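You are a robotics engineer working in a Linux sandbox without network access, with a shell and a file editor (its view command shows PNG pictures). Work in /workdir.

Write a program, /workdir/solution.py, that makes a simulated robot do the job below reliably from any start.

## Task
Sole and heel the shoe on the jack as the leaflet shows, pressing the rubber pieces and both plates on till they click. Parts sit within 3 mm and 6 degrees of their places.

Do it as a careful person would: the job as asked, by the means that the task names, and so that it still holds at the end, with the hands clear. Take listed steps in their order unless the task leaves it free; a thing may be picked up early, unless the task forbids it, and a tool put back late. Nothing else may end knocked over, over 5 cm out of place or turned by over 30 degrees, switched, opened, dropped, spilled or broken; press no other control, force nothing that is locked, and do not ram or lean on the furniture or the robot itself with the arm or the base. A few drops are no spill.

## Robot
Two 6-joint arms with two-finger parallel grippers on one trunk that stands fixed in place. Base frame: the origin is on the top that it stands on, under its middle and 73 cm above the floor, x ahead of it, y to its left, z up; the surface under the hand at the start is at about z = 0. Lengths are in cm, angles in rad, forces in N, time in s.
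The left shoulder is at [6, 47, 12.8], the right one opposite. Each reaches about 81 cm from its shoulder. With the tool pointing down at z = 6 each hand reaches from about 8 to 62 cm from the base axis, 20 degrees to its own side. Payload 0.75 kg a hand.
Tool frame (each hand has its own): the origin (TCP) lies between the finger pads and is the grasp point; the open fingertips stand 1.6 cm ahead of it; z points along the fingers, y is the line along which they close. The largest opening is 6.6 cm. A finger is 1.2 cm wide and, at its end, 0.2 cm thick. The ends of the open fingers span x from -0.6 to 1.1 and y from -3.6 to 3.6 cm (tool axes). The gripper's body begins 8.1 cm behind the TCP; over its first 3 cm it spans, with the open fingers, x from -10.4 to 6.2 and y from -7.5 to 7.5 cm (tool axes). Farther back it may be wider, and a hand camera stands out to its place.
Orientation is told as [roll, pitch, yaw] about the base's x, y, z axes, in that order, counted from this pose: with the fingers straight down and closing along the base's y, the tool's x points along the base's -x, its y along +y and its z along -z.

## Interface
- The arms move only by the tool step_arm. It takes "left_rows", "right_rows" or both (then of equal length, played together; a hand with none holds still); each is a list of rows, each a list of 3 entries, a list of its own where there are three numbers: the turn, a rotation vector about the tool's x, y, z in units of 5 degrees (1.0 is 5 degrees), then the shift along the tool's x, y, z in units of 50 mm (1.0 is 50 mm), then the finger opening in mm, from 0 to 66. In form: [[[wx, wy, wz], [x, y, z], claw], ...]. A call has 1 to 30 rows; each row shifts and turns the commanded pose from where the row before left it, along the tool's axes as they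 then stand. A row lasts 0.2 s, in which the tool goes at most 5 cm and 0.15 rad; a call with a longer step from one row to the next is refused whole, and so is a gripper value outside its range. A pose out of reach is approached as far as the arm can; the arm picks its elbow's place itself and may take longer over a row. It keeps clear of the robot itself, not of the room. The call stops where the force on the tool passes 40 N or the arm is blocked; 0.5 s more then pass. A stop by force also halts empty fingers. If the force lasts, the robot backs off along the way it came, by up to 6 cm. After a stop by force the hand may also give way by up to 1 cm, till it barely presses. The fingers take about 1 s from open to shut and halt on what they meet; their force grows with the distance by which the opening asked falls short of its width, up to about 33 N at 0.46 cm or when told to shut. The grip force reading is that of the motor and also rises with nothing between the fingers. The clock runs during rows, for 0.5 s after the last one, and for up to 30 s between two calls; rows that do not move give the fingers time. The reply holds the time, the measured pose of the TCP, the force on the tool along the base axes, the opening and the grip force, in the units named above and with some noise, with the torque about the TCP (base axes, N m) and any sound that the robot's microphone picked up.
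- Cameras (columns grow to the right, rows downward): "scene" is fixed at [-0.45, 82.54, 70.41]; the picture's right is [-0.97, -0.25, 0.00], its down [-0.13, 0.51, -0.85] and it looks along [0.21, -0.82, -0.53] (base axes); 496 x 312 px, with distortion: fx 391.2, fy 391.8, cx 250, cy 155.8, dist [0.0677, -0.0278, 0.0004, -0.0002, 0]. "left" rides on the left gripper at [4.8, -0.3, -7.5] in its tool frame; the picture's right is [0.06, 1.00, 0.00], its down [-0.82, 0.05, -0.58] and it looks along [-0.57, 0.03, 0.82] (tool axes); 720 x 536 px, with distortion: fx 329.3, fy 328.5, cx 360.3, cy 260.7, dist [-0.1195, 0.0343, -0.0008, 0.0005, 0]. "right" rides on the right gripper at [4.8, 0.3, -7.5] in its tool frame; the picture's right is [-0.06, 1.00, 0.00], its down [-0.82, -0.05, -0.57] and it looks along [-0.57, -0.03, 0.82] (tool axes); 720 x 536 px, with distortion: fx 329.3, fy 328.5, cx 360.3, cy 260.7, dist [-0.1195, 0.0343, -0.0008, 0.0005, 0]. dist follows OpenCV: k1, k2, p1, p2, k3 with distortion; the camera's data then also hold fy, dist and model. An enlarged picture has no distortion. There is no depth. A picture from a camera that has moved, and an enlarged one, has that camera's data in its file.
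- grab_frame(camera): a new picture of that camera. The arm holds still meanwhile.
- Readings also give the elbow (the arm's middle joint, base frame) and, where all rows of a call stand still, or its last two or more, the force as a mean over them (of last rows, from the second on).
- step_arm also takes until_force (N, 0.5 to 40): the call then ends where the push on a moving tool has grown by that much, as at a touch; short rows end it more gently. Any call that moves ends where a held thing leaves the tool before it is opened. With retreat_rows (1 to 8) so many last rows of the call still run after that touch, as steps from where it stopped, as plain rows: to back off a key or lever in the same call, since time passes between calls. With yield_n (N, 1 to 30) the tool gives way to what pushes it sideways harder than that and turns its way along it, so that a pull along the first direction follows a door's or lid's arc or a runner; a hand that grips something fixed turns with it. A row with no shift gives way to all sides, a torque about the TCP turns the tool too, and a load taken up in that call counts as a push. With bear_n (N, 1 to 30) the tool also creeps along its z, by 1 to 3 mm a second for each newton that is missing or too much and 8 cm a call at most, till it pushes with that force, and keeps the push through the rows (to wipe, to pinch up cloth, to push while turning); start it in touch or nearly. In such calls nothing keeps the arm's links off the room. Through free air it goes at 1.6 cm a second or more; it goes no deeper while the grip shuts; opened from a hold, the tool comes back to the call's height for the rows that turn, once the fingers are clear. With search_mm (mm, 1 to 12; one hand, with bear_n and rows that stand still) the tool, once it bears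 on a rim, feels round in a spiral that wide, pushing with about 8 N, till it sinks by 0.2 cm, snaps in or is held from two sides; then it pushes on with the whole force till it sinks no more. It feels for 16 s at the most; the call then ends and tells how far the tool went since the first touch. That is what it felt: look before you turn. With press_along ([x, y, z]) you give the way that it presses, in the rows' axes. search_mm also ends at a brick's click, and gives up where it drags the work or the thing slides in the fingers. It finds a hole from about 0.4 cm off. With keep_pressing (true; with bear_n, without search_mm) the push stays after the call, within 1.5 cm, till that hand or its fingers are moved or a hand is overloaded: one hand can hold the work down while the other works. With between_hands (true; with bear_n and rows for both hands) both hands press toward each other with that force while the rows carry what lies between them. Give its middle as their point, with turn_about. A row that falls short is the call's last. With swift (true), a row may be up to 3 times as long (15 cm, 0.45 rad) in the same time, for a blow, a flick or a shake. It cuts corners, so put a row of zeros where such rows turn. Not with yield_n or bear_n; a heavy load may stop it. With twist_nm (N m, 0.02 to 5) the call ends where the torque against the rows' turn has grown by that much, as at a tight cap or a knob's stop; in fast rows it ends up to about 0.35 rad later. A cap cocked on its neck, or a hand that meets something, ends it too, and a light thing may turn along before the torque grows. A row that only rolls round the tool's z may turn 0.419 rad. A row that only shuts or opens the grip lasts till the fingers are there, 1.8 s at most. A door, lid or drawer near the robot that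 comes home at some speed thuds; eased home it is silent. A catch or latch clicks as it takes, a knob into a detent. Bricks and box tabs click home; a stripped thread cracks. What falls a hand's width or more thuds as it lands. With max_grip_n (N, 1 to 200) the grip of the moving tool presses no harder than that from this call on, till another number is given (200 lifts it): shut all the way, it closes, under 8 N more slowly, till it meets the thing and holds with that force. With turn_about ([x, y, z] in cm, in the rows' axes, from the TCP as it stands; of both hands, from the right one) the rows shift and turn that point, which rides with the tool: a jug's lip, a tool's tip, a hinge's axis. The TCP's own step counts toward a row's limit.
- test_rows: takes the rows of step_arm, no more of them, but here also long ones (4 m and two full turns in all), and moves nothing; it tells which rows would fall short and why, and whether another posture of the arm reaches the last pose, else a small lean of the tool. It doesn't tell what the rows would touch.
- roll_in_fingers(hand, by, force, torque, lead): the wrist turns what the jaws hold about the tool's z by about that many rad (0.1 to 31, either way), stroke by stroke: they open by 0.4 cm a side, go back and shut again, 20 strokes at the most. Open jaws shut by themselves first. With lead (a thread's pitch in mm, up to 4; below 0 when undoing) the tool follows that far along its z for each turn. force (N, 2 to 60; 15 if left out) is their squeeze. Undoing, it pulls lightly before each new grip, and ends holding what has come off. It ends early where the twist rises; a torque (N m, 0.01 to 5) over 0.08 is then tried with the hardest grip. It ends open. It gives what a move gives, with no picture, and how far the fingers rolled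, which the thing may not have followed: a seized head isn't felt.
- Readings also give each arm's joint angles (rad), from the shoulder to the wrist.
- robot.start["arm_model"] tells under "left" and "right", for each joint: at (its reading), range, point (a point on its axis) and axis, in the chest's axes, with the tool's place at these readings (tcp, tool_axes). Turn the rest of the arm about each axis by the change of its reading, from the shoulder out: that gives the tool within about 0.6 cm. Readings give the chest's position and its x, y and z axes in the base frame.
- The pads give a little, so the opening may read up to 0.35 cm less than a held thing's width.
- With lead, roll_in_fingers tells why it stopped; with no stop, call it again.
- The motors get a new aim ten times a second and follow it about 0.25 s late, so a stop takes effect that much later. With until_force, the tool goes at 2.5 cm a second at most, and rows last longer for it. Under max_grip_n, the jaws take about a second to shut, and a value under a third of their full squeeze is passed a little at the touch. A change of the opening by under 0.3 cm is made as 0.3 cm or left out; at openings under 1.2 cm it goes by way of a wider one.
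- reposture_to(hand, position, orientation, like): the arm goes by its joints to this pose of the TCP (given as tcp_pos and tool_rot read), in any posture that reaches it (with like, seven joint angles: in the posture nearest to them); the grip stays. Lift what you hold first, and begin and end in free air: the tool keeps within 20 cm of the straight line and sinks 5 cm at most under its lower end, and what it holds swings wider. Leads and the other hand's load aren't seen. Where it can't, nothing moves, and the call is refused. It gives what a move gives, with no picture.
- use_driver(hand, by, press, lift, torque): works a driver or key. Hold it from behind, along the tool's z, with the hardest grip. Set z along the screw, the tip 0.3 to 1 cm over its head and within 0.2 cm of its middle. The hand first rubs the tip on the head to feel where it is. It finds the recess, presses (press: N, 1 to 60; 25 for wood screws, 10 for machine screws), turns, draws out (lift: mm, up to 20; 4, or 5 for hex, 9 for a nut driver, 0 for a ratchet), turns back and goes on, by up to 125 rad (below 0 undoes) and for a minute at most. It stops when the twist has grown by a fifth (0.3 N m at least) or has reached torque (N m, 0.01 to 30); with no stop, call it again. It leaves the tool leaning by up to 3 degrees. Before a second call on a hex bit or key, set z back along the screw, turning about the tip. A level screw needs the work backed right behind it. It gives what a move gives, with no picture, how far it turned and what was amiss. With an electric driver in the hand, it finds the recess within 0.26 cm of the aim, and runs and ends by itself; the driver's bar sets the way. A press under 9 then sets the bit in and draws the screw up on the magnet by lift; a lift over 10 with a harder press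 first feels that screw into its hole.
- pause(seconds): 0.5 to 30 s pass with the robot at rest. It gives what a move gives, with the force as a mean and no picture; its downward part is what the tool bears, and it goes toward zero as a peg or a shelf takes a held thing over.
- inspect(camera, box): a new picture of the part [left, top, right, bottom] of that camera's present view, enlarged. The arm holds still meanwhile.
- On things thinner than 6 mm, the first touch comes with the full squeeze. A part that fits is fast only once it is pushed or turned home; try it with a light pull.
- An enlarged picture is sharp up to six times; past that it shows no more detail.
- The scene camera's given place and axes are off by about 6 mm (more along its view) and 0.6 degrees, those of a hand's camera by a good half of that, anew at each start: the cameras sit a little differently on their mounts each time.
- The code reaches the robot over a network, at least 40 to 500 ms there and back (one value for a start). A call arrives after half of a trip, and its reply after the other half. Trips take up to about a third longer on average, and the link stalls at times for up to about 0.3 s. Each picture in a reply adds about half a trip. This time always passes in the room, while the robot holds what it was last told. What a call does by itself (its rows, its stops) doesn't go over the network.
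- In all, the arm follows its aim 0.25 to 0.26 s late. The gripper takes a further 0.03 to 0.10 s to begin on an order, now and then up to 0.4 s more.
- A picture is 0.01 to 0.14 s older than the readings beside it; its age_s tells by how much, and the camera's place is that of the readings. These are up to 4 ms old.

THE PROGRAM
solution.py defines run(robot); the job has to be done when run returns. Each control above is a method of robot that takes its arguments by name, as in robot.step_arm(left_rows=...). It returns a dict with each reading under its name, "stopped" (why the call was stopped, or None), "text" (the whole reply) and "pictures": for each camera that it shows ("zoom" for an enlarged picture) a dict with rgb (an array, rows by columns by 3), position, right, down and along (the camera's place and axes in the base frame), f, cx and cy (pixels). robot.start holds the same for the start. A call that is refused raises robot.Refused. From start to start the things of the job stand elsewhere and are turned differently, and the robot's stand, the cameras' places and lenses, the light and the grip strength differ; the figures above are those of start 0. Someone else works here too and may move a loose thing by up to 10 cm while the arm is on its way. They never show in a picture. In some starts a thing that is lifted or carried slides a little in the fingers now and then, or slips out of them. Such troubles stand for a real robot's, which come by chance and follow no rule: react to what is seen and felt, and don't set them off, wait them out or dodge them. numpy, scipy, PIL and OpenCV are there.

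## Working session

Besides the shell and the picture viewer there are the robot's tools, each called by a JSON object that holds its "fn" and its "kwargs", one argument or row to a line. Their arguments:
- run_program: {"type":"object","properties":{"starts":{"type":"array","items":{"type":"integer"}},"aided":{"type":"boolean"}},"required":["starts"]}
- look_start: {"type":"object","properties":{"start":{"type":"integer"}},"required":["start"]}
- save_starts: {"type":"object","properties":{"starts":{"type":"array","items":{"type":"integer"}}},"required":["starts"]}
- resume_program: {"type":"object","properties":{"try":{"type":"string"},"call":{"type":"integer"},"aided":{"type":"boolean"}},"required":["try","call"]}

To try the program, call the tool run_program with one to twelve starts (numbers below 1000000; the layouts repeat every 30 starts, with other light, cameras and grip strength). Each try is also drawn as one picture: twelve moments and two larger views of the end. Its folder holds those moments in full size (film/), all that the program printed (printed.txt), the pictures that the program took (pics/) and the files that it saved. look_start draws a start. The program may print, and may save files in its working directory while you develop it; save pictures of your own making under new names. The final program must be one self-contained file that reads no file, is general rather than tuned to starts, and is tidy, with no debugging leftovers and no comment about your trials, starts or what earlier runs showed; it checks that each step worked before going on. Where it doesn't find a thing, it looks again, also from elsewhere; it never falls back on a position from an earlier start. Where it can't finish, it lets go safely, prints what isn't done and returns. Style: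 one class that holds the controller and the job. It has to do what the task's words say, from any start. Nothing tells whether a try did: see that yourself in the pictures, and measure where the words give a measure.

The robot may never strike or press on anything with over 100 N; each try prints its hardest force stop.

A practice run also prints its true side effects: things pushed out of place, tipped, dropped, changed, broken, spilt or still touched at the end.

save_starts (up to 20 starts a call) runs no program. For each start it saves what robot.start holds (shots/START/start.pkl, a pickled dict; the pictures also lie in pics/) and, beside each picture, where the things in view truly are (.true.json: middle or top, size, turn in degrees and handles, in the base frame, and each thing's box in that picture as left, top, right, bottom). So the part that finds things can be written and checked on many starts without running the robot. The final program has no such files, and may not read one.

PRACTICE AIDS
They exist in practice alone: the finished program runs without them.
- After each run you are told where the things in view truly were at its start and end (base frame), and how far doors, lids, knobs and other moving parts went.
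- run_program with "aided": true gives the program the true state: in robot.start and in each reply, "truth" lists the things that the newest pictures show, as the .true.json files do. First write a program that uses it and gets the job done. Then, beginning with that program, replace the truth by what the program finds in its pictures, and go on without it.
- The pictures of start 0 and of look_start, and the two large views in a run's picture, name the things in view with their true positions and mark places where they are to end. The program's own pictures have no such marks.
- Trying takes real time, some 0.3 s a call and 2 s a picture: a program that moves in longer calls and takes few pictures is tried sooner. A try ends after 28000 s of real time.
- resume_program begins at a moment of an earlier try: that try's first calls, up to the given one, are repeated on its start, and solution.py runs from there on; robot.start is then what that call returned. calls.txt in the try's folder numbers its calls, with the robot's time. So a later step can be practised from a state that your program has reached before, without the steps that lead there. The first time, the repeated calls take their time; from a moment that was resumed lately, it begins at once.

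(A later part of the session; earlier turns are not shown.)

```bash
cd /workdir && cat src/d_control.py
```

```text
# ---------------------------------------------------------------------------- the robot at work

ERROR_SPREAD = np.r_[[0.035] * 6, [0.005] * 3, [0.08] * 3, [0.1] * 3]
LOCAL_SPREAD = np.r_[[0.003] * 3, [0.07] * 3]
SWAY = 0.008
DETOUR = 1.2
ASIDES = [(0, 0), (0, 0), (0.1, 0), (0, 0.1), (-0.1, 0), (0, -0.1), (0.14, 0.14), (-0.14, 0.14), (-0.14, -0.14), (0.14, -0.14)]
TABLE = block(np.eye(4), (-60, -120, -50), (120, 120, 0))
SPOTS = [(18, 18), (40, 14), (42, 40), (22, 44), (26, -20), (26, -42),
         (30, 28), (40, -2), (13, 2), (13, -16), (36, -30), (32, 54), (10, 30), (48, 26)]


class Halt(Exception):
    """A move or a step could not be made."""


class Missing(Halt):
    """A thing is nowhere to be seen."""


class Cobbler:
    def __init__(self, robot):
        self.robot = robot
        self.arms = [self.new_arm("left", -1), self.new_arm("right", 1)]
        self.left, self.right = self.arms
        self.shoe = shift(25, 0, SEAT_HEIGHT)
        self.assembly = assembly([])
        self.sightings = []
        self.load = 0
        self.furniture = {"shoe": [block(np.eye(4), (15, -22, 0), (35, 25, 17))],
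                          "leaflet": [block(np.eye(4), (46, -60, 0), (75, 12, 27))], "boards": [], "posts": []}
        self.things = [Record(part=part, holds=holds_of(part, part.grips, part.bite), pose=None, last=None,
                              view=None, support=0.0, done=False) for part in LEAFLET_ORDER]
        self.placed, self.hints, self.screens = [], [], []
        self.sounds = ""
        self.uncovered = False
        self.note(robot.start)

    def new_arm(self, name, side):
        start = self.robot.start
        given = inv(tcp_of(start, name)) @ camera_of(start["pictures"][name])
        return Record(name=name, side=side, lens=start["pictures"][name], given=given, mount=inv(TIPS) @ given,
                      errors=np.zeros(15), local=[], aim=None, sense=np.ones(6), trim=np.zeros((2, 6)),
                      opening=OPEN, held=None, table=None)

    # ------------------------------------------------------------------------ where the arms are

    def note(self, reply):
        for arm in self.arms:
            arm.q = np.delete(reply[arm.name + "_joint angles"], 2)
            arm.read = tcp_of(reply, arm.name)
            arm.gap = reply[arm.name + "_opening"]
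            arm.force = np.array(reply[arm.name + "_wrist_force"])
        self.sounds += reply["text"]
        return reply

    @staticmethod
    def corrected(side, q, errors, read=None):
        """The tool's pose with the errors of joints, hand and foot put right."""
        tcp = forward(side, q + errors[:6])
        if read is not None:
            tcp = tcp @ inv(forward(side, q)) @ read
        return shift(*errors[12:]) @ tcp @ TIPS @ shift(*errors[9:12]) @ turn(*errors[6:9])

    @staticmethod
    def kinship(q, load, sighting):
        """How much of its leftover error a sighting shares with the arm at these joint angles."""
        return np.exp(-norm((q - sighting.q) * [2.0, 1.5, 1.0, 1.0, 1.0, 0.7])) * (1 if load == sighting.load else 0.7)

    def tool(self, arm, read=None):
        pose = self.corrected(arm.side, arm.q, arm.errors, arm.read if read is None else read)
        rest = sum((self.kinship(arm.q, self.load, sighting) * twist for sighting, twist in arm.local), np.zeros(6))
        return twisted(pose, rest, self.shoe[:3, 3])

    def joints_for(self, arm, tool):
        errors = arm.errors
        tcp = shift(*-errors[12:]) @ tool @ inv(TIPS @ shift(*errors[9:12]) @ turn(*errors[6:9]))
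        return inverse(arm.side, tcp) - errors[:6]

    def calibrate(self):
        """Find the arms' errors and the shoe's place from all sightings of the shoe.

        What the errors leave unexplained is kept as a correction near each sighting's posture.
        """
        def misses(values):
            shoe = shift(*values[30:33]) @ turn(z=values[33])
            errors = dict(zip((-1, 1), values[:30].reshape(2, 15)))
            return np.concatenate([
                twist_between(self.corrected(s.arm.side, s.q, errors[s.arm.side], s.read) @ s.shoe, shoe, shoe[:3, 3])
                for s in self.sightings])

        near = [[(a.arm is b.arm) * self.kinship(a.q, a.load, b) for a in self.sightings] for b in self.sightings]
        noise = np.kron(near, np.diag(LOCAL_SPREAD**2))
        for k, sighting in enumerate(self.sightings):
            noise[6 * k:6 * k + 6, 6 * k:6 * k + 6] += sighting.doubt
        trust = inv(noise)
        values = np.r_[self.left.errors, self.right.errors, self.shoe[:3, 3], turn_of(self.shoe)[2]]
        usual = np.r_[np.zeros(30), values[30:32], SEAT_HEIGHT, values[33]]
        prior = np.diag(1 / np.r_[ERROR_SPREAD, ERROR_SPREAD, 10, 10, 0.15, 1] ** 2)
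        for _ in range(2 if len(self.sightings) < 8 else 1):
            miss = misses(values)
            rows = np.array([(misses(values + 1e-3 * step) - miss) / 1e-3 for step in np.eye(34)]).T
            values += np.linalg.solve(rows.T @ trust @ rows + prior, prior @ (usual - values) - rows.T @ trust @ miss)
        self.shoe = shift(*values[30:33]) @ turn(z=values[33])
        rests = (trust @ misses(values)).reshape(-1, 6) * LOCAL_SPREAD**2
        for arm, errors in zip(self.arms, values[:30].reshape(2, 15)):
            arm.errors = errors
            arm.local = [(s, rest) for s, rest in zip(self.sightings, rests) if s.arm is arm]

    # ------------------------------------------------------------------------ keeping clear

    def blocks(self, arm, but=None):
        """Everything that this arm must keep off, but for one thing."""
        other = self.other(arm)
        upper, fore, tcp = links(other.side, other.q + other.errors[:6])
        found = [TABLE, block(upper, (-4, -5, 0), (7, 5, 33)), block(fore, (-4, -5, 0), (4, 5, 33)),
                 block(tcp, (-12, -8, -23), (7, 8, 2))]
        return found + self.standing(but)

    def standing(self, but=None):
        """What stands and lies on the table."""
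        found = [block(np.eye(4), (-20, -5.5, 0), (5.5, 5.5, 80))]
        for side in (-1, 1):
            foot = shift(*shoulder(side)[:2])
            found += [block(foot, (-20, -9.5, 0), (9.5, 9.5, 2)), block(foot, (-6, -6, 0), (6, 6, 16))]
        for more in self.furniture.values():
            found += more
        for thing in self.things:
            if thing.pose is not None and thing is not but:
                found += blocks_of(thing.part, thing.pose)
        return found

    def other(self, arm):
        return self.left if arm is self.right else self.right

    def clearance(self, arm, q, blocks, opening=None, held=None, slack=0.0):
        """The least distance between the arm, with what it holds, and these blocks or itself.

        The fingers and the held part may come nearer than the rest by slack.
        """
        upper, fore, _ = links(arm.side, q + arm.errors[:6])
        points = [BODY_BALLS[:, :3], both_fingers(FINGER_POINTS, arm.gap if opening is None else opening)]
        if held is not None:
            points.append(carry(held.pose, held.part.rim[::6]))
        points = carry(self.corrected(arm.side, q, arm.errors), np.vstack(points))
        room = gaps(blocks + [block(upper, (-2.5, -3.5, 0), (2.5, 3.5, 30))], points) + slack
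        room[:len(BODY_BALLS)] -= BODY_BALLS[:, 3] + slack
        limbs = gaps(blocks, np.vstack([carry(upper, ARM_BALLS[0]), carry(fore, ARM_BALLS[1])])) - ARM_RADIUS
        return min(room.min(), limbs.min())

    def way_out(self, arm, q, blocks):
        """Nothing where the hand can rise freely from these joint angles, else a point beside them where it can."""
        tool = self.corrected(arm.side, q, arm.errors)

        def room(x, y):
            moves = [shift(x * k, y * k, 0.5) for k in (0.5, 1)] + [shift(x, y, z) for z in (4, 8, 12)]
            way = np.clip(self.joints_for(arm, moves @ tool), LOWEST, HIGHEST)
            return min([2.0] + [self.clearance(arm, via, blocks, held=arm.held) for via in way]) - 0.05 * np.hypot(x, y)

        if tool[2, 3] > SEAT_HEIGHT - 3 or room(0, 0) > 0.5:
            return []
        asides = [(reach * np.cos(way), reach * np.sin(way)) for reach in (0, 4, 8) for way in np.arange(8) * np.pi / 4]
        return [self.joints_for(arm, shift(*max(asides, key=lambda aside: room(*aside)), 0.5) @ tool)]

    def route(self, arm, goal):
        """A short way to these joint angles, over raised points where need be."""
        blocks = self.blocks(arm)
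        places = [self.corrected(arm.side, q, arm.errors)[:3, 3] for q in (arm.q, goal)]
        rooms = [self.clearance(arm, q, blocks, held=arm.held) for q in (arm.q, goal)]

        def raised(q, height):
            tool = self.corrected(arm.side, q, arm.errors)
            inward = unit((shoulder(arm.side) - tool[:3, 3]) * [1, 1, 0]) * (norm(tool[:3, 3] - shoulder(arm.side)) > 45)
            via = self.joints_for(arm, shift(*0.3 * max(height - 4, 0) * inward + [0, 0, height]) @ tool)
            via[[3, 5]] = np.where(np.abs(via - q) > 2, q, via)[[3, 5]]
            return np.clip(via, LOWEST, HIGHEST)

        def length(way):
            return sum(norm((b - a) * [40, 40, 25, 15, 20, 15]) for a, b in zip(way, way[1:]))

        def shortfall(way, limit):
            worst = 0.0
            for a, b in zip(way, way[1:]):
                for q in np.linspace(a, b, int(length([a, b]) / 2.5) + 2)[1:]:
                    place = self.corrected(arm.side, q, arm.errors)[:3, 3]
                    need = min([2.5] + [room - 0.3 + 0.2 * norm(place - end) for room, end in zip(rooms, places)])
                    worst = max(worst, need - self.clearance(arm, q, blocks, held=arm.held))
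                    if worst >= limit:
                        return worst
            return worst

        def climbs(q):
            foot = [q] + self.way_out(arm, q, blocks)
            return [[q]] + [foot + [raised(foot[-1], height)] for height in (3, 7, 13, 20, 27)]

        middle = (arm.q + goal) / 2
        overhead = np.r_[middle[0], -0.45, 1.45, 0, 1.7, middle[5]]
        ways = [up + over + down[::-1] for up, down, over in itertools.product(climbs(arm.q), climbs(goal), ([], [overhead]))]
        best, least = None, 2.0
        for way in sorted(ways, key=length):
            missing = shortfall(way, least)
            if missing < least:
                best, least = way, missing
            if least == 0:
                break
        self.say("      route", len(best or []), "%.2f" % least)
        if best is None:
            raise Halt(f"the {arm.name} arm has no free way")
        return best[1:]

    # ------------------------------------------------------------------------ moving

    def send(self, arm, rows, **options):
        """Play rows of (step, opening); false if they are stopped, after which the command is unknown."""
        rows = [[(turn_of(step) / np.radians(5)).tolist(), (step[:3, 3] / 5).tolist(), float(10 * opening)]
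                for step, opening in rows]
        for first in range(0, len(rows), 30):
            try:
                stopped = self.note(self.robot.step_arm(**{arm.name + "_rows": rows[first:first + 30]}, **options))["stopped"]
            except self.robot.Refused as refusal:
                stopped = str(refusal)
            if stopped:
                arm.aim = None
            if arm.held is not None and ("left the tool" in str(stopped) or arm.gap < max(arm.held.width - 0.8, 0.1)):
                raise Halt(f"the {self.lose(arm).part.name} has slipped out")
            if stopped:
                return False
        return True

    def lose(self, arm):
        """The held thing is out of the fingers, somewhere under where it was."""
        held, arm.held = arm.held, None
        held.thing.last = self.tool(arm) @ held.pose
        self.load += 1
        return held.thing

    def follow(self, arm, path, pace=4.0, sway=0.0, rest=0, learn=True):
        """Go through joint angles, with each joint commanded as far ahead as its friction needs.

        A slight sway about the tool's axis carries small moves through the dead band of the arm's own
        control. What a joint still trails by is learnt for the next move, unless the hand may be in touch.
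        """
        known = arm.aim is not None
        q, aim, poses = arm.q, arm.aim if known else arm.q, []
        for goal in path:
            arm.sense = np.where(np.abs(goal - q) > [0.0008, 0.002, 0.002, 0.0008, 0.0008, 0.0008], np.sign(goal - q), arm.sense)
            q, start = goal, aim
            aim = goal + lead(arm.side, goal, arm.sense) + np.where(arm.sense > 0, *arm.trim)
            for count in itertools.count(max(1, int(np.abs(aim - start).max() / 0.3))):
                leg = [forward(arm.side, between) for between in np.linspace(start, aim, count + 1)]
                steps = [inv(a) @ b for a, b in zip(leg, leg[1:])]
                if all(norm(step[:3, 3]) <= pace and norm(turn_of(step)) <= 0.125 for step in steps):
                    break
            poses += leg[1:] if poses else leg
        poses += poses[-1:] * rest
        for k in range(1, len(poses) - 1):
            poses[k] = poses[k] @ turn(z=sway * (-1) ** (len(poses) - k + 1))
        arm.aim = aim if known else None
        if not self.send(arm, [(inv(a) @ b, arm.opening) for a, b in zip(poses, poses[1:])]):
            return False
        if known and learn:
            branch = np.array([arm.sense > 0, arm.sense < 0]) | [True, False, False, True, True, True]
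            arm.trim = np.clip(arm.trim + 0.7 * branch * (q - arm.q), -0.015, 0.015)
        return True

    def take_command(self, arm):
        """Give the arm a known command where it stands, in free air."""
        aim = arm.q + lead(arm.side, arm.q, arm.sense)
        tcp = forward(arm.side, aim)
        try:
            self.note(self.robot.reposture_to(
                hand=arm.name, position=tcp[:3, 3].tolist(), like=np.insert(aim, 2, 0.0).tolist(),
                orientation=Rotation.from_matrix((tcp @ DOWN)[:3, :3]).as_euler("xyz").tolist()))
            arm.aim, arm.trim = aim, np.zeros((2, 6))
        except self.robot.Refused:
            arm.aim = None

    def travel(self, arm, goal):
        if arm.aim is None:
            self.take_command(arm)
        if not self.follow(arm, self.route(arm, goal), rest=1):
            raise Halt(f"the {arm.name} arm was stopped on its way")

    def park(self, arm):
        rest = np.r_[0.0, -0.45, 1.6, 0.0, 1.85, arm.q[5]]
        if np.abs(rest - arm.q).max() > 0.15:
            self.travel(arm, rest)

    def glide(self, arm, goal, pace=1.0, **options):
        """Move the tool along a straight line."""
        start = self.tool(arm)
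        way = twist_between(start, goal, start[:3, 3])
        offset = arm.q - self.joints_for(arm, start)
        count = int(norm(way[3:]) / 1.5 + norm(way[:3]) / 0.15) + 1
        path = [self.joints_for(arm, twisted(start, way * (k + 1) / count, start[:3, 3])) + offset for k in range(count)]
        if np.abs(np.diff([arm.q] + path, axis=0)).max() > 0.8:
            raise Halt(f"the {arm.name} wrist is at its limit")
        return self.follow(arm, path, pace, **options)

    def settle(self, arm, goal, pivot, tolerance, tries=8):
        """Correct the tool in small steps until its miss about pivot is within tolerance (a twist)."""
        for attempt in range(tries + 1):
            miss = twist_between(self.tool(arm), goal, pivot) / tolerance
            self.say("      settle", miss * tolerance, arm.sense)
            if np.abs(miss).max() < 1 or attempt == tries:
                return np.abs(miss).max()
            here = self.corrected(arm.side, arm.q, arm.errors)
            rows = np.array([twist_between(here, self.corrected(arm.side, arm.q + 1e-3 * step, arm.errors), pivot)
                             for step in np.eye(6)]).T * 1e3 / np.array(tolerance)[:, None]
            rows, wanted = np.vstack([rows, np.diag([90, 90, 40, 25, 25, 15])]), np.r_[miss, np.zeros(6)]
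            for kept in ([1, 2], [1], []):
                # The shoulder and the elbow have much play, so they are reversed only where nothing else helps.
                onward = np.isin(np.arange(6), kept) * arm.sense
                step = lsq_linear(rows, wanted, (np.where(onward > 0, 0, -1), np.where(onward < 0, 0, 1))).x
                if np.abs(miss - rows[:6] @ step).max() < 0.8:
                    break
            if not self.follow(arm, [arm.q + step], sway=SWAY, rest=2):
                raise Halt(f"the {arm.name} hand met something")

    def lower(self, arm, goal, insist=False):
        """Go gently down to a pose, or as far as the way is free; gives how far short the tool stays."""
        trim = arm.trim
        for _ in range(1 + insist):
            before = self.tool(arm)[2, 3] - goal[2, 3]
            self.glide(arm, goal, max(0.3, before / 6), sway=SWAY, rest=1, learn=False)
            short = self.tool(arm)[2, 3] - goal[2, 3]
            self.say("      lower", twist_between(self.tool(arm), goal, goal[:3, 3]), arm.force)
            if not 0.1 < short < 0.35:
                break
            arm.trim = trim + [[0, 0.003, 0, 0, 0, 0], [0] * 6]
        arm.trim = trim
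        return short

    def relax(self, arm):
        """Command the hand to where it is, so that it no longer pushes."""
        self.follow(arm, [arm.q], learn=False)

    def grip(self, arm, opening, **options):
        arm.opening = float(np.clip(opening, 0, OPEN))
        if abs(arm.opening - arm.gap) > 0.1 or options:
            self.send(arm, [(np.eye(4), arm.opening)], **options)

    # ------------------------------------------------------------------------ looking

    def photo(self, arm, around=None, bare=False):
        """A picture by the hand's camera, enlarged to some points if they are given."""
        height, width = arm.lens["rgb"].shape[:2]
        box = [0, 0, width, height]
        if around is not None:
            local = carry(inv(self.tool(arm) @ arm.mount), around)
            ray = np.clip(local[:, :2] / np.maximum(local[:, 2:], 0.5), -1.3, 1.3)
            square = np.square(ray).sum(axis=1, keepdims=True)
            ray *= 1 + arm.lens["dist"][0] * square + arm.lens["dist"][1] * square**2
            place = np.clip(ray * arm.lens["f"] + [arm.lens["cx"], arm.lens["cy"]], 0, box[2:])
            half = np.array(box[2:]) / 2 * np.clip(((np.ptp(place, axis=0) + 40) / box[2:]).max(), 0.25, 1.0)
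            middle = np.clip((place.min(axis=0) + place.max(axis=0)) / 2, half, box[2:] - half)
            box = [int(round(value)) for value in np.r_[middle - half, middle + half]]
        picture = self.robot.inspect(camera=arm.name, box=box)["pictures"]["zoom"]
        read = camera_of(picture) @ inv(arm.given)
        tool = self.tool(arm, read)
        view = Record(arm=arm, q=arm.q, read=read, tool=tool, pose=tool @ arm.mount, f=picture["f"],
                      centre=np.array([picture["cx"], picture["cy"]]), faint=2.0, table=arm.table,
                      shade=0.2 if around is None else 1.0,
                      image=cv2.GaussianBlur(picture["rgb"].astype(np.float32), (0, 0), 0.7),
                      hidden=np.zeros(picture["rgb"].shape[:2], np.uint8))
        if not bare:
            self.hide_fingers(view)
        return view

    def imagine(self, arm, tool):
        """What the camera would have in sight with the tool at this pose."""
        view = Record(arm=arm, tool=tool, pose=tool @ arm.mount, f=0.9 * arm.lens["f"],
                      centre=np.array([arm.lens["cx"], arm.lens["cy"]]),
                      hidden=np.zeros(arm.lens["rgb"].shape[:2], np.uint8))
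        self.hide_fingers(view)
        if arm.held is not None:
            hide_part(view, arm.held.part, tool @ arm.held.pose)
        return view

    @staticmethod
    def hide_fingers(view):
        for hull in both_fingers(FINGER_HULL, view.arm.gap).reshape(2, -1, 3):
            corners = project(view, carry(view.tool, hull)).astype(np.float32)
            hide(view, cv2.convexHull(corners)[:, 0], 3 + view.f / 120)
        height, width = view.hidden.shape
        cv2.rectangle(view.hidden, (0, 0), (width - 1, height - 1), 255, 8)

    def vantage(self, arm, target, distance, headings=None, aslant=0.0):
        """Joint angles from which the camera sees a point, nearly from above and without much travel."""
        blocks = self.blocks(arm)
        ray = arm.mount[:3, :3] @ unit(np.array([0, -0.35, 1]))
        options = []
        for yaw in np.arange(12) * np.pi / 6 if headings is None else headings:
            for pitch, roll in itertools.product(np.arange(-0.75, 0.8, 0.25), (0, -0.3, 0.3, -0.6, 0.6)):
                tool = turn(z=yaw) @ turn(y=pitch) @ turn(x=roll) @ DOWN
                sight = tool[:3, :3] @ ray
                tool[:3, 3] = target - distance * sight - tool[:3, :3] @ arm.mount[:3, 3]
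                q = self.joints_for(arm, tool)
                if in_range(q, 0.05):
                    options.append((3 * (np.arccos(-sight[2]) - aslant) ** 2 + 0.08 * norm(q - arm.q), q, sight))
        for _, q, sight in sorted(options, key=lambda option: option[0]):
            line = target - np.outer(np.arange(4, distance, 1.5), sight)
            if self.clearance(arm, q, blocks) > 2.0 and gaps(blocks, line).min() > 0.5:
                return q
        return None

    def mount_camera(self, arm):
        """Measure how the camera sits on the hand, by the fingers in its picture."""
        view = self.photo(arm, bare=True)
        fingers = find_fingers(view, view.tool, arm.gap)
        if fingers.support > 0.6:
            arm.mount = inv(fingers.pose) @ view.pose
            view.pose = view.tool @ arm.mount
        self.hide_fingers(view)
        return view, fingers.support > 0.6

    def sight_shoe(self, view, result, shoe):
        """Add a fit of the shoe to the sightings, and move the view with the new calibration."""
        lever = np.eye(6)
        lever[3:, :3] = np.cross(np.eye(3), shoe[:3, 3] - result.pose[:3, 3]).T
        doubt = inv(result.information / 10 + np.diag([100, 100, 100, 0.1, 0.1, 0.1]))
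        self.sightings.append(Record(arm=view.arm, q=view.q, read=view.read, load=self.load, shoe=inv(view.tool) @ shoe,
                                     doubt=lever @ doubt @ lever.T + np.diag(np.square(LOCAL_SPREAD / 5))))
        if len(self.sightings) == 1:
            self.shoe = shift(*shoe[:2, 3], SEAT_HEIGHT) @ turn(z=np.arctan2(shoe[1, 0], shoe[0, 0]))
        self.calibrate()
        view.tool = self.tool(view.arm, view.read)
        view.pose = view.tool @ view.arm.mount

    def seek_shoe(self, view, half, yaws):
        """Search a picture for the bare shoe while the arm's errors are still unknown."""
        guesses = [pose for height in (0, -1.5, 1.5)
                   for pose in sweep(view, SHOE, [shift(z=height) @ self.shoe @ SHOE.seat], half, yaws, 2)]
        spread = [0.06] * 3 + [2.0] * 3
        fits = [fit(view, SHOE, guess, spread, 1.2) for guess in guesses]
        best = fit(view, SHOE, max(fits, key=lambda result: result.support * result.seen).pose, spread, 0.5)
        if best.support < 0.6 or best.seen < 0.4:
            return False
        self.sight_shoe(view, best, best.pose @ inv(SHOE.seat))
        return True

    def find_shoe(self):
        for arm in self.arms:
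            self.grip(arm, OPEN)
            self.park(arm)
        for arm, y in ((self.right, 0), (self.left, 6), (self.right, -10), (self.left, 15)):
            q = self.vantage(arm, np.array([25.0, y, 17.5]), 28, (0, np.pi), 0.2)
            if q is not None:
                self.travel(arm, q)
                view, _ = self.mount_camera(arm)
                self.shoe = shift(25, y, SEAT_HEIGHT)
                if self.seek_shoe(view, (14, 18), np.arange(0, 2 * np.pi, np.pi / 40)):
                    return
                self.park(arm)
        raise Halt("the shoe was not found")

    def learn_arms(self):
        """Let each arm look at the shoe from all round."""
        for arm in self.arms[::-1]:
            self.park(self.other(arm))
            mounted, before = False, len(self.sightings)
            for k in (0, 1, 2, 3, 0.5, 2.5):
                if k % 1 and len(self.sightings) >= before + 3:
                    break
                self.furniture["shoe"] = self.shoe_blocks()
                target = carry(self.shoe, (-5 * np.cos(k * np.pi / 2), 0, 1.5))
                heading = turn_of(self.shoe)[2] + k * np.pi / 2
                q = self.vantage(arm, target, 21, (heading - 0.2, heading, heading + 0.2))
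                if q is None:
                    continue
                self.travel(arm, q)
                view, mounted = (self.photo(arm), True) if mounted else self.mount_camera(arm)
                if mounted:
                    self.seek_shoe(view, (4, 4), np.arange(-0.16, 0.17, 0.04))
            if len(self.sightings) < before + 2:
                raise Halt(f"the {arm.name} hand could not see the shoe")
        self.furniture["shoe"] = self.shoe_blocks()

    def shoe_blocks(self):
        found = [block(self.shoe, (-12.6, -4.7, -SEAT_HEIGHT), (12.6, 4.7, 1.5 - SEAT_HEIGHT)),
                 block(self.shoe, (-11, -3, -SEAT_HEIGHT), (11, 3, -3))] + blocks_of(SHOE, self.shoe @ SHOE.seat, 7.5)
        for pins, top in ((HEEL_PINS, HEEL_PIN_TOP), (TOE_PINS, TOE_PIN_TOP)):
            found.append(block(self.shoe, (*np.min(pins, axis=0) - PIN_RADIUS, 0), (*np.max(pins, axis=0) + PIN_RADIUS, top)))
        return found
```

```bash
cd /workdir && cat src/e_job.py; sed -n 1,290p src/e_job2.py
```

```text
    # ------------------------------------------------------------------------ finding the things

    def go_look(self, arm, target, distance, headings=None, aslant=0.0):
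        """Bring a hand's camera to look at a point; false if it cannot get there."""
        self.park(self.other(arm))
        q = self.vantage(arm, np.array(target, float), distance, headings, aslant)
        if q is not None:
            self.grip(arm, OPEN)
            self.travel(arm, q)
        return q is not None

    def find_leaflet(self):
        stands = [shift(x, -22) @ turn(z=yaw) for x in np.arange(45, 69, 3) for yaw in np.arange(-2.0, -1.1, 0.14)]
        for y in (-26, -12, -38):
            if self.go_look(self.right, (46, y, 9), 42, (0.0,), 0.8):
                view = self.photo(self.right)
                guesses = sweep(view, LEAFLET, [stand @ LEAFLET_FACE for stand in stands], (26, 0.5), (0.0,), 5)
                best = max((fit(view, LEAFLET, guess, [0.01, 0.01, 0.1, 2.5, 2.5, 0.3], 1.5) for guess in guesses),
                           key=lambda result: result.support * min(result.seen, 0.6))
                self.say("leaflet", best.support, best.seen, (best.pose @ inv(LEAFLET_FACE))[:3, 3], np.degrees(turn_of(best.pose @ inv(LEAFLET_FACE))))
                if best.support > 0.55 and best.seen > 0.3:
                    self.furniture["leaflet"] = [block(best.pose, (-21.5, -14.5, -10), (21.5, 14.5, 0.5))]
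                    self.screens.append(carry(best.pose, LEAFLET.rim))
                    return

    def table_view(self, arm, around=None):
        """A picture in which the shoe, its jack and the leaflet are blanked out."""
        view = self.photo(arm, around)
        top = carry(self.shoe @ SHOE.seat, SHOE.rim[::4])
        for screen in self.screens + [np.vstack([top, top * [1, 1, 0] + [0, 0, 1.5]])]:
            if carry(inv(view.pose), screen)[:, 2].min() > 1:
                hide(view, cv2.convexHull(project(view, screen).astype(np.float32))[:, 0], 3)
        return view

    def survey(self, spots):
        """Look down at some places of the table, and keep what may be parts as hints."""
        views = []
        for spot in spots:
            for arm in self.arms if spot[1] > 0 else self.arms[::-1]:
                if self.go_look(arm, (*spot, 1.0), 34, (0.0, np.pi)):
                    views.append((spot, self.table_view(arm)))
                    break
        grid = np.array([(x, y, 0.0) for x in range(8, 50, 2) for y in range(-56, 58, 2)])
        for arm in self.arms:
            tones = [tone(pixels_at(view.image, project(view, grid))[in_sight(view, grid), 0])
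                     for _, view in views if view.arm is arm]
            if arm.table is None and tones:
                arm.table = np.median(np.vstack(tones), axis=0)
        kinds = {thing.part.name: thing.part for thing in self.things if not thing.done}
        for spot, view in views:
            view.table = view.arm.table
            for part in kinds.values():
                self.hints += [Record(part=part, pose=result.pose, merit=result.merit)
                               for result in search(view, part, [shift(*spot, 1.2)], (22, 22)) if result.merit > 0.35]
        self.assign()
        return views

    def assign(self):
        """Give each thing that is missing the best hint that no other thing accounts for."""
        def accounts_for(thing, hint):
            inner = carry(hint.pose, hint.part.inner)
            if thing.part.name == hint.part.name and hint.part is not OUTSOLE:
                return norm(thing.pose[:2, 3] - hint.pose[:2, 3]) < 2.5 or under(thing.part, thing.pose, inner).mean() > 0.3
            return under(thing.part, thing.pose, inner, 0.3).mean() > 0.7 and (hint.merit < 0.7 or hint.part.colour is thing.part.colour)

        for hint in sorted(self.hints, key=lambda hint: -hint.merit - 0.3 * (hint.part is OUTSOLE)):
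            known = [thing for thing in self.things if thing.pose is not None]
            wanted = [thing for thing in self.things if thing.pose is None and thing.part.name == hint.part.name]
            if wanted and not any(accounts_for(thing, hint) for thing in known):
                wanted[0].pose, wanted[0].view = hint.pose, None
                self.say("assign", hint.part.name, "%.2f" % hint.merit, hint.pose[:3, 3], "%.0f" % np.degrees(slant(hint.pose)))

    def find_boards(self, views):
        """The boards that the parts lie on, with their posts, are things to keep clear of."""
        results = [result for spot, view in views for result in search(view, BOARD, [shift(*spot)], (22, 22))]
        boards = []
        for result in sorted(results, key=lambda result: -result.merit):
            if result.merit > 0.45 and all(norm(result.pose[:3, 3] - board[:3, 3]) > 17.5 for board in boards):
                boards.append(shift(*result.pose[:2, 3]) @ turn(z=np.arctan2(result.pose[1, 0], result.pose[0, 0])))
                self.say("board", result.merit, result.pose[:3, 3])
        self.furniture["boards"] = [block(board, (-14, -9, 0), (14, 9, BOARD.thick)) for board in boards[:2]]
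        for board in boards[:2]:
            ways = [board, board @ turn(z=np.pi)]
            fits = [[fit(view, POSTS, way, [0.01, 0.01, 0.03, 0.3, 0.3, 0.2], 0.5) for _, view in views] for way in ways]
            merits = [sum(one.support * one.seen for one in way) / (0.3 + sum(one.seen for one in way)) for way in fits]
            self.say("posts", merits)
            if max(merits) > 0.3:
                self.furniture["posts"] += [block(ways[np.argmax(merits)], (a, b, 0), (c, d, top))
                                            for a, b, c, d, top in SOLE_POSTS]

    def forget(self, thing):
        """A thing is not, or no longer, where it was thought to be."""
        self.hints = [hint for hint in self.hints if hint.part.name != thing.part.name
                      or norm(hint.pose[:2, 3] - thing.pose[:2, 3]) > 2.5]
        thing.last, thing.pose, thing.view = thing.pose, None, None

    def look_at(self, target, distance, aslant=0.0):
        """Bring the camera of whichever hand gets there to look at a point; gives that arm, or None."""
        for arm in self.arms if target[1] > 0 else self.arms[::-1]:
            if self.go_look(arm, target, distance, None, aslant):
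                return arm
        return None

    def seek_on_shoe(self, thing):
        """Look whether a thing that was lost over the shoe lies on it."""
        part, seat = thing.part, self.shoe @ self.seat_of(thing.part)
        arm = self.look_at(seat[:3, 3], 14 + part.size, 0.25)
        if arm is not None:
            view = self.photo(arm, carry(seat, part.rim + 5 * unit(part.rim * [1, 1, 0])))
            guesses = [(seat, 1.5), (shift(z=1.0) @ seat, 5.0), (shift(*thing.last[:2, 3] - seat[:2, 3], 2.2) @ seat, 5.0)]
            best = max((recognise(view, part, guess, half) for guess, half in guesses), key=lambda result: result.merit)
            self.say("on shoe", view.n, "merit %.2f colour %.2f" % (best.merit, best.colour), (inv(seat) @ best.pose)[:3, 3])
            if best.merit > 0.55 and best.colour > 0.25 and best.pose[2, 3] > seat[2, 3] - 2:
                absorb(thing, view, best)

    def seek(self, thing):
        """Look for a thing until there is a hint of it: first about where it last was, then all over."""
        if thing.pose is not None:
            return
        spots = SPOTS[6:] + SPOTS[:6]
        if thing.last is not None:
            x, y, z = thing.last[:3, 3]
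            if z > SEAT_HEIGHT - 2 and gaps(self.furniture["shoe"], np.array([[x, y, SEAT_HEIGHT]]))[0] < 4:
                self.seek_on_shoe(thing)
                x, y, _ = carry(self.shoe, carry(inv(self.shoe), (x, y, 0)) * [1, 0, 0])
                near = [carry(shift(x, y) @ turn(z=turn_of(self.shoe)[2]), (0, side, 0))[:2] for side in (12, -11)]
            else:
                near = [(x, y)]
            spots = near + sorted(spots, key=lambda spot: norm(np.subtract(spot, (x, y))))
        for spot in spots:
            if thing.pose is not None:
                return
            self.survey([spot])
        if thing.pose is None:
            raise Missing(f"the {thing.part.name} was not found")

    def examine(self, arm, thing, half):
        """Measure a loose thing from where the hand is; false if it is not seen there."""
        part = thing.part
        around = carry(thing.pose, part.rim + half * unit(part.rim * [1, 1, 0]))
        view = self.photo(arm, around) if thing.pose[2, 3] > SEAT_HEIGHT - 3 else self.table_view(arm, around)
        result = recognise(view, part, thing.pose, half)
        self.say("examine", view.n, part.name, "merit %.2f sup %.2f seen %.2f" % (result.merit, result.support, result.seen), result.pose[:3, 3], "slant %.1f" % np.degrees(slant(result.pose)))
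        if result.merit > 0.45:
            absorb(thing, view, result)
            thing.support = result.support
        return result.merit > 0.45

    # ------------------------------------------------------------------------ planning how to hold a thing

    def seat_of(self, part):
        """A part's place in the shoe frame; one with pegs follows the part that has the holes for them."""
        for base, pose in self.placed[::-1]:
            if part.pegs and under(base, pose, [part.seat[:3, 3]])[0]:
                return pose @ inv(base.seat) @ part.seat
        return part.seat

    def efforts(self, holds, pose, blocks=None, among=True, inertia=0.0):
        """What each hold of a part at this pose costs each arm; infinite where it cannot be had.

        Given blocks, the room for the hand counts too, and only the holds marked in among are looked at.
        inertia is the cost of moving the joints there.
        """
        tools = pose @ holds.tool
        costs = []
        for arm in self.arms:
            q, above = self.joints_for(arm, tools), self.joints_for(arm, shift(z=3) @ tools)
            possible = in_range(q, 0.08) & in_range(above, 0.06) & (tools[:, 2, 2] < -0.55)
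            costs.append(np.where(possible, strain(above) + inertia * norm(above - arm.q, axis=1), np.inf))
        costs = np.where(among, costs, np.inf)
        for side, k in np.argwhere(np.isfinite(costs)) if blocks else ():
            arm, opening = self.arms[side], min(holds.width[k] + 1.0, OPEN)
            sunk = max(-gaps([TABLE] + self.furniture["boards"], tools[None, k, :3, 3])[0], 0)
            room = min(self.clearance(arm, self.joints_for(arm, tool), blocks, opening, slack=0.8)
                       for tool in (shift(z=0.45 + sunk) @ tools[k], tools[k] @ shift(z=-4)))
            costs[side, k] += 2 * max(1.2 - room, 0) if room > 0.85 else np.inf
        return costs

    def waysides(self, thing, blocks):
        """Places to put a thing down: its pose when let go, its pose at rest, and whether it is dragged there.

        A thing that lies on its side or face is let go at such a slant that it falls the right way up.
        """
        part = thing.part
        body = np.vstack([part.rim[::4], part.inner])
        hindrance = min(gaps(blocks, carry(shift(z=0.6) @ thing.pose, body)).min(), 0.0)
        for distance, way in itertools.product((2.5, 5), np.arange(8) * np.pi / 4):
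            pose = shift(distance * np.cos(way), distance * np.sin(way)) @ thing.pose
            if part is OUTSOLE and gaps(blocks, carry(shift(z=0.6) @ pose, body)).min() >= hindrance:
                yield pose, pose, True
        slants = [np.eye(4)]
        if min(slant(thing.pose @ twin) for twin in part.twins) > 1.1:
            slants = [turn(*sign * np.array(axis)) for axis in ((0.95, 0), (1.3, 0), (0, 1.3)) for sign in (1, -1)]
        lowered = [shift(z=part.pegs - carry(lie, part.rim)[:, 2].min()) @ lie for lie in [part.lies[0]] + [
            lean @ part.lies[0] for lean in slants]]
        others = [entry for entry in blocks if entry is not TABLE]
        for x, y, yaw in itertools.product(range(13, 48, 4), range(-40, 41, 4), np.arange(12) * np.pi / 6):
            place = shift(x, y) @ turn(z=yaw)
            points = carry(place @ lowered[0], body)
            if points[:, 0].min() > 7 and gaps(others, points).min() > 1.2 + 2 * (len(slants) > 1):
                for lie, twin in itertools.product(lowered[1:], part.twins[:2]):
                    yield place @ lie @ twin, place @ lowered[0], False

    def plan(self, thing, aside=False):
        """The best arm and hold to bring a thing to its seat, or else to a place on the way; None if there is none.

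        With aside, the thing is only to be got out of the way.
        """
        part, holds = thing.part, thing.holds
        blocks = [TABLE] + self.standing(thing)
        start = holds.cost + self.efforts(holds, thing.pose, blocks, holds.up @ thing.pose[2, :3] > 0.55, 0.04)
        if np.isinf(start).all():
            return None
        seats = [self.seat_of(part) @ twin for twin in part.twins]
        ends = np.array([self.efforts(holds, self.shoe @ seat, blocks, holds.firm & (holds.up @ seat[2, :3] > 0.9))
                         for seat in seats])

        def choice(costs, **more):
            side, k = np.unravel_index(costs.argmin(), costs.shape)
            return Record(arm=self.arms[side], tool=holds.tool[k], width=holds.width[k], up=holds.up[k], cost=costs.min(), **more)

        best = min((choice(start + end, seat=seat) for seat, end in zip(seats, ends)), key=lambda plan: plan.cost)
        best.cost = np.inf if aside else best.cost
        onward = holds.cost + ends.min(axis=0)

        def by_way_of(release, rest, dragged, blocks=None):
            first = start + self.efforts(holds, release, blocks, np.isfinite(start) & (holds.firm | dragged))
            second = onward + self.efforts(holds, rest, blocks, np.isfinite(onward) & (holds.up @ rest[2, :3] > 0.55))
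            return choice(0.5 * first + second.min() + DETOUR + 0.005 * norm(rest[:3, 3] - thing.pose[:3, 3]),
                          seat=None, goal=release, dragged=dragged)

        if best.cost > DETOUR + 0.3:
            ways = [way for way in self.waysides(thing, blocks) if not aside or norm(way[1][:3, 3] - thing.pose[:3, 3]) > 12]
            for least, k in sorted((by_way_of(*way).cost, k) for k, way in enumerate(ways))[:150]:
                if least > best.cost - 0.1:
                    break
                best = min(best, by_way_of(*ways[k], blocks), key=lambda plan: plan.cost)
        return best if np.isfinite(best.cost) else None

    # ------------------------------------------------------------------------ taking a thing

    def approach(self, thing, aside):
        """Hover over a thing and measure it from two sides; gives the plan to take it, or None."""
        plan = self.plan(thing, aside)
        if plan is None:
            arm = self.look_at(thing.pose[:3, 3], 14 + thing.part.size, 0.3)
            if arm is not None and self.examine(arm, thing, 2.5):
                plan = self.plan(thing, aside)
            elif not self.neighbours(thing):
                self.forget(thing)
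                raise Halt(f"the {thing.part.name} is not where it was")
        for _ in range(3):
            if plan is None:
                break
            arm, before = plan.arm, thing.pose @ plan.tool
            self.say("plan", thing.part.name, arm.name, "cost %.2f" % plan.cost, "tilt %.0f" % np.degrees(np.arccos(-(plan.up @ plan.tool[:3, 2]))), plan.tool[:3, 3], "w %.2f" % plan.width, "" if plan.seat is not None else ("via", plan.goal[:3, 3], plan.dragged))
            self.park(self.other(arm))
            arm.opening = OPEN
            blocks, seen = self.blocks(arm), 0
            for side in (2.2, -2.2):
                for share, back in ((1, 5), (1, 8), (0, 5), (0, 8)):
                    q = self.joints_for(arm, before @ shift(0, side * share, -back))
                    if in_range(q) and self.clearance(arm, q, blocks, OPEN) > 1.0:
                        self.travel(arm, q)
                        seen += self.examine(arm, thing, 1.0 if seen else 2.5)
                        break
            if not seen:
                self.forget(thing)
                raise Halt(f"the {thing.part.name} is not where it was")
            plan = self.plan(thing, aside)
            if plan is not None and plan.arm is arm and norm(turn_of(inv(before) @ thing.pose @ plan.tool)) < 0.6:
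                break
        return plan

    def neighbours(self, thing):
        """The loose things that lie on or against this one, the nearest first."""
        rim = carry(thing.pose, thing.part.rim[::3])
        shares = [(under(other.part, other.pose, rim, 1.0).mean(), other) for other in self.things
                  if other is not thing and other.pose is not None and not other.done]
        return [other for share, other in sorted(shares, key=lambda entry: -entry[0]) if share > 0.1]

    def pick(self, thing, plan):
        arm, part = plan.arm, thing.part

        def over(height):
            return thing.pose @ shift(*height * plan.up) @ plan.tool

        arm.opening = min(plan.width + 1.0, OPEN)
        self.travel(arm, self.joints_for(arm, over(part.thick + 1.0)))
        before = thing.pose
        if not self.examine(arm, thing, 1.0) or departure(part, thing.pose, before) > 1.5:
            raise Halt(f"the {part.name} has moved")
        thing.pose = min((thing.pose @ twin for twin in part.twins), key=lambda pose: norm(pose - before))
        pivot = over(0)[:3, 3]
        self.settle(arm, over(part.thick + 0.4), pivot, [0.015] * 3 + [0.08, 0.08, 0.3])
        short = self.lower(arm, over(0), True)
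        if short < -0.12:
            self.settle(arm, over(0), pivot, [0.03] * 3 + [0.12, 0.12, 0.07], 3)
        tool = self.tool(arm)
        self.say("at part", twist_between(tool, over(0), pivot), arm.force)
        if short < part.thick - part.bite:
            self.grip(arm, 0.0)
        self.say("gripped", arm.gap, plan.width, twist_between(self.tool(arm), tool, pivot), arm.force)
        if arm.opening > 0 or not max(plan.width - 0.5, 0.1) < arm.gap < plan.width + 0.35:
            thing.view = None
            raise Halt(f"the fingers missed the {part.name}")
        # The closing fingers centre the part and set its sides along their pads.
        pinch = inv(tool) @ thing.pose @ plan.tool
        pinch = shift(pinch[0, 3], 0, pinch[2, 3]) @ turn(y=turn_of(pinch)[1])
        arm.held = Record(thing=thing, part=part, pose=pinch @ inv(plan.tool), width=arm.gap, origin=self.tool(arm))
        self.forget(thing)
        self.load += 1
        lift = 1.0 if plan.seat is None and plan.dragged else 3.3
        self.glide(arm, shift(*lift * unit(thing.last[:3, :3] @ plan.up + [0, 0, 1])) @ self.tool(arm))

    def put_down(self, arm, tool, dragged=False):
        """Set the held thing on the table, with the tool at this pose, and let go of it."""
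        if dragged:
            self.glide(arm, shift(z=1.0) @ tool)
        else:
            self.travel(arm, self.joints_for(arm, shift(z=2.5) @ tool))
        self.lower(arm, shift(z=0.1) @ tool)
        self.let_go(arm)

    def let_go(self, arm):
        opening = arm.held.width + 0.65
        thing = self.lose(arm)
        thing.pose = thing.last
        self.grip(arm, opening)
        self.glide(arm, shift(z=1.5) @ self.tool(arm), 1.5)
        arm.opening = OPEN
        self.glide(arm, shift(z=2.5) @ self.tool(arm), 2.0)

    # ------------------------------------------------------------------------ setting it on the shoe

    def check_hold(self, view):
        """Measure how the held part sits in the fingers, where it may have slid or drooped."""
        arm, held = view.arm, view.arm.held
        own = Record(**{**vars(view), "pose": arm.mount})
        best = judge(own, held.part, held.pose, [0.008, 0.08, 0.03, 0.15, 0.03, 0.04], 0.15)
        if best.support < 0.78:
            spread = [0.02, 0.2, 0.05, 0.5, 0.05, 0.15]
            guesses = [turn(y=sign * droop) @ held.pose for droop in (0.0, 0.12, 0.3, 0.5, 0.7) for sign in (1, -1)]
            fits = [judge(own, held.part, guess, spread, 0.5) for guess in guesses[1:]]
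            other = polish(own, held.part, max(fits, key=lambda result: result.merit), spread)
            best = other if other.support > best.support + 0.05 else best
        self.say("hold", view.n, "sup %.2f seen %.2f" % (best.support, best.seen), twist_between(held.pose, best.pose, np.zeros(3)))
        if best.support < 0.5:
            raise Halt(f"the {held.part.name} cannot be made out in the fingers")
        held.pose = best.pose

    def check_shoe(self, view):
        """Measure the shoe with what is on it; false if too little of it is seen."""
        result = fit(view, self.assembly, self.shoe, [0.015] * 3 + [0.3] * 3, 0.35)
        result = fit(view, self.assembly, result.pose, [0.015] * 3 + [0.3] * 3, 0.12)
        self.say("shoe", view.n, "sup %.2f seen %.2f" % (result.support, result.seen), twist_between(self.shoe, result.pose, view.tool[:3, 3]))
        if result.support > 0.55 and result.seen > 0.15:
            self.sight_shoe(view, result, result.pose)
            return True
        return False

    def take_aim(self, arm, seat):
        """Measure both the held part and its place in one picture; false if the place is not seen."""
        part = arm.held.part
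        place = carry(self.shoe @ seat, part.rim + 2.0 * unit(part.rim * [1, 1, 0]))
        view = self.photo(arm, np.vstack([place, carry(self.tool(arm) @ arm.held.pose, part.rim)]))
        self.check_hold(view)
        hide_part(view, part, view.tool @ arm.held.pose)
        return self.check_shoe(view)

    def lookouts(self, arm, seat, height):
        """Postures near the seat, the best first, in which the held part leaves its place in sight."""
        blocks, found = self.blocks(arm), []
        points, _, weight = edges(self.assembly, seat[:3, 3] + [0, 0, 12], 300.0)
        weight = weight * np.exp(-np.square(norm(points - seat[:3, 3], axis=1) / (2 + arm.held.part.size)))
        for x, y, z in itertools.product((-6, -3, 0, 3, 6), (-7, -3.5, 0, 3.5, 7), (0, 3)):
            tool = self.shoe @ shift(x, y, height + z) @ seat @ inv(arm.held.pose)
            q = self.joints_for(arm, tool)
            if in_range(q, 0.03):
                seen = in_sight(self.imagine(arm, tool), carry(self.shoe, points)) @ weight / weight.sum()
```

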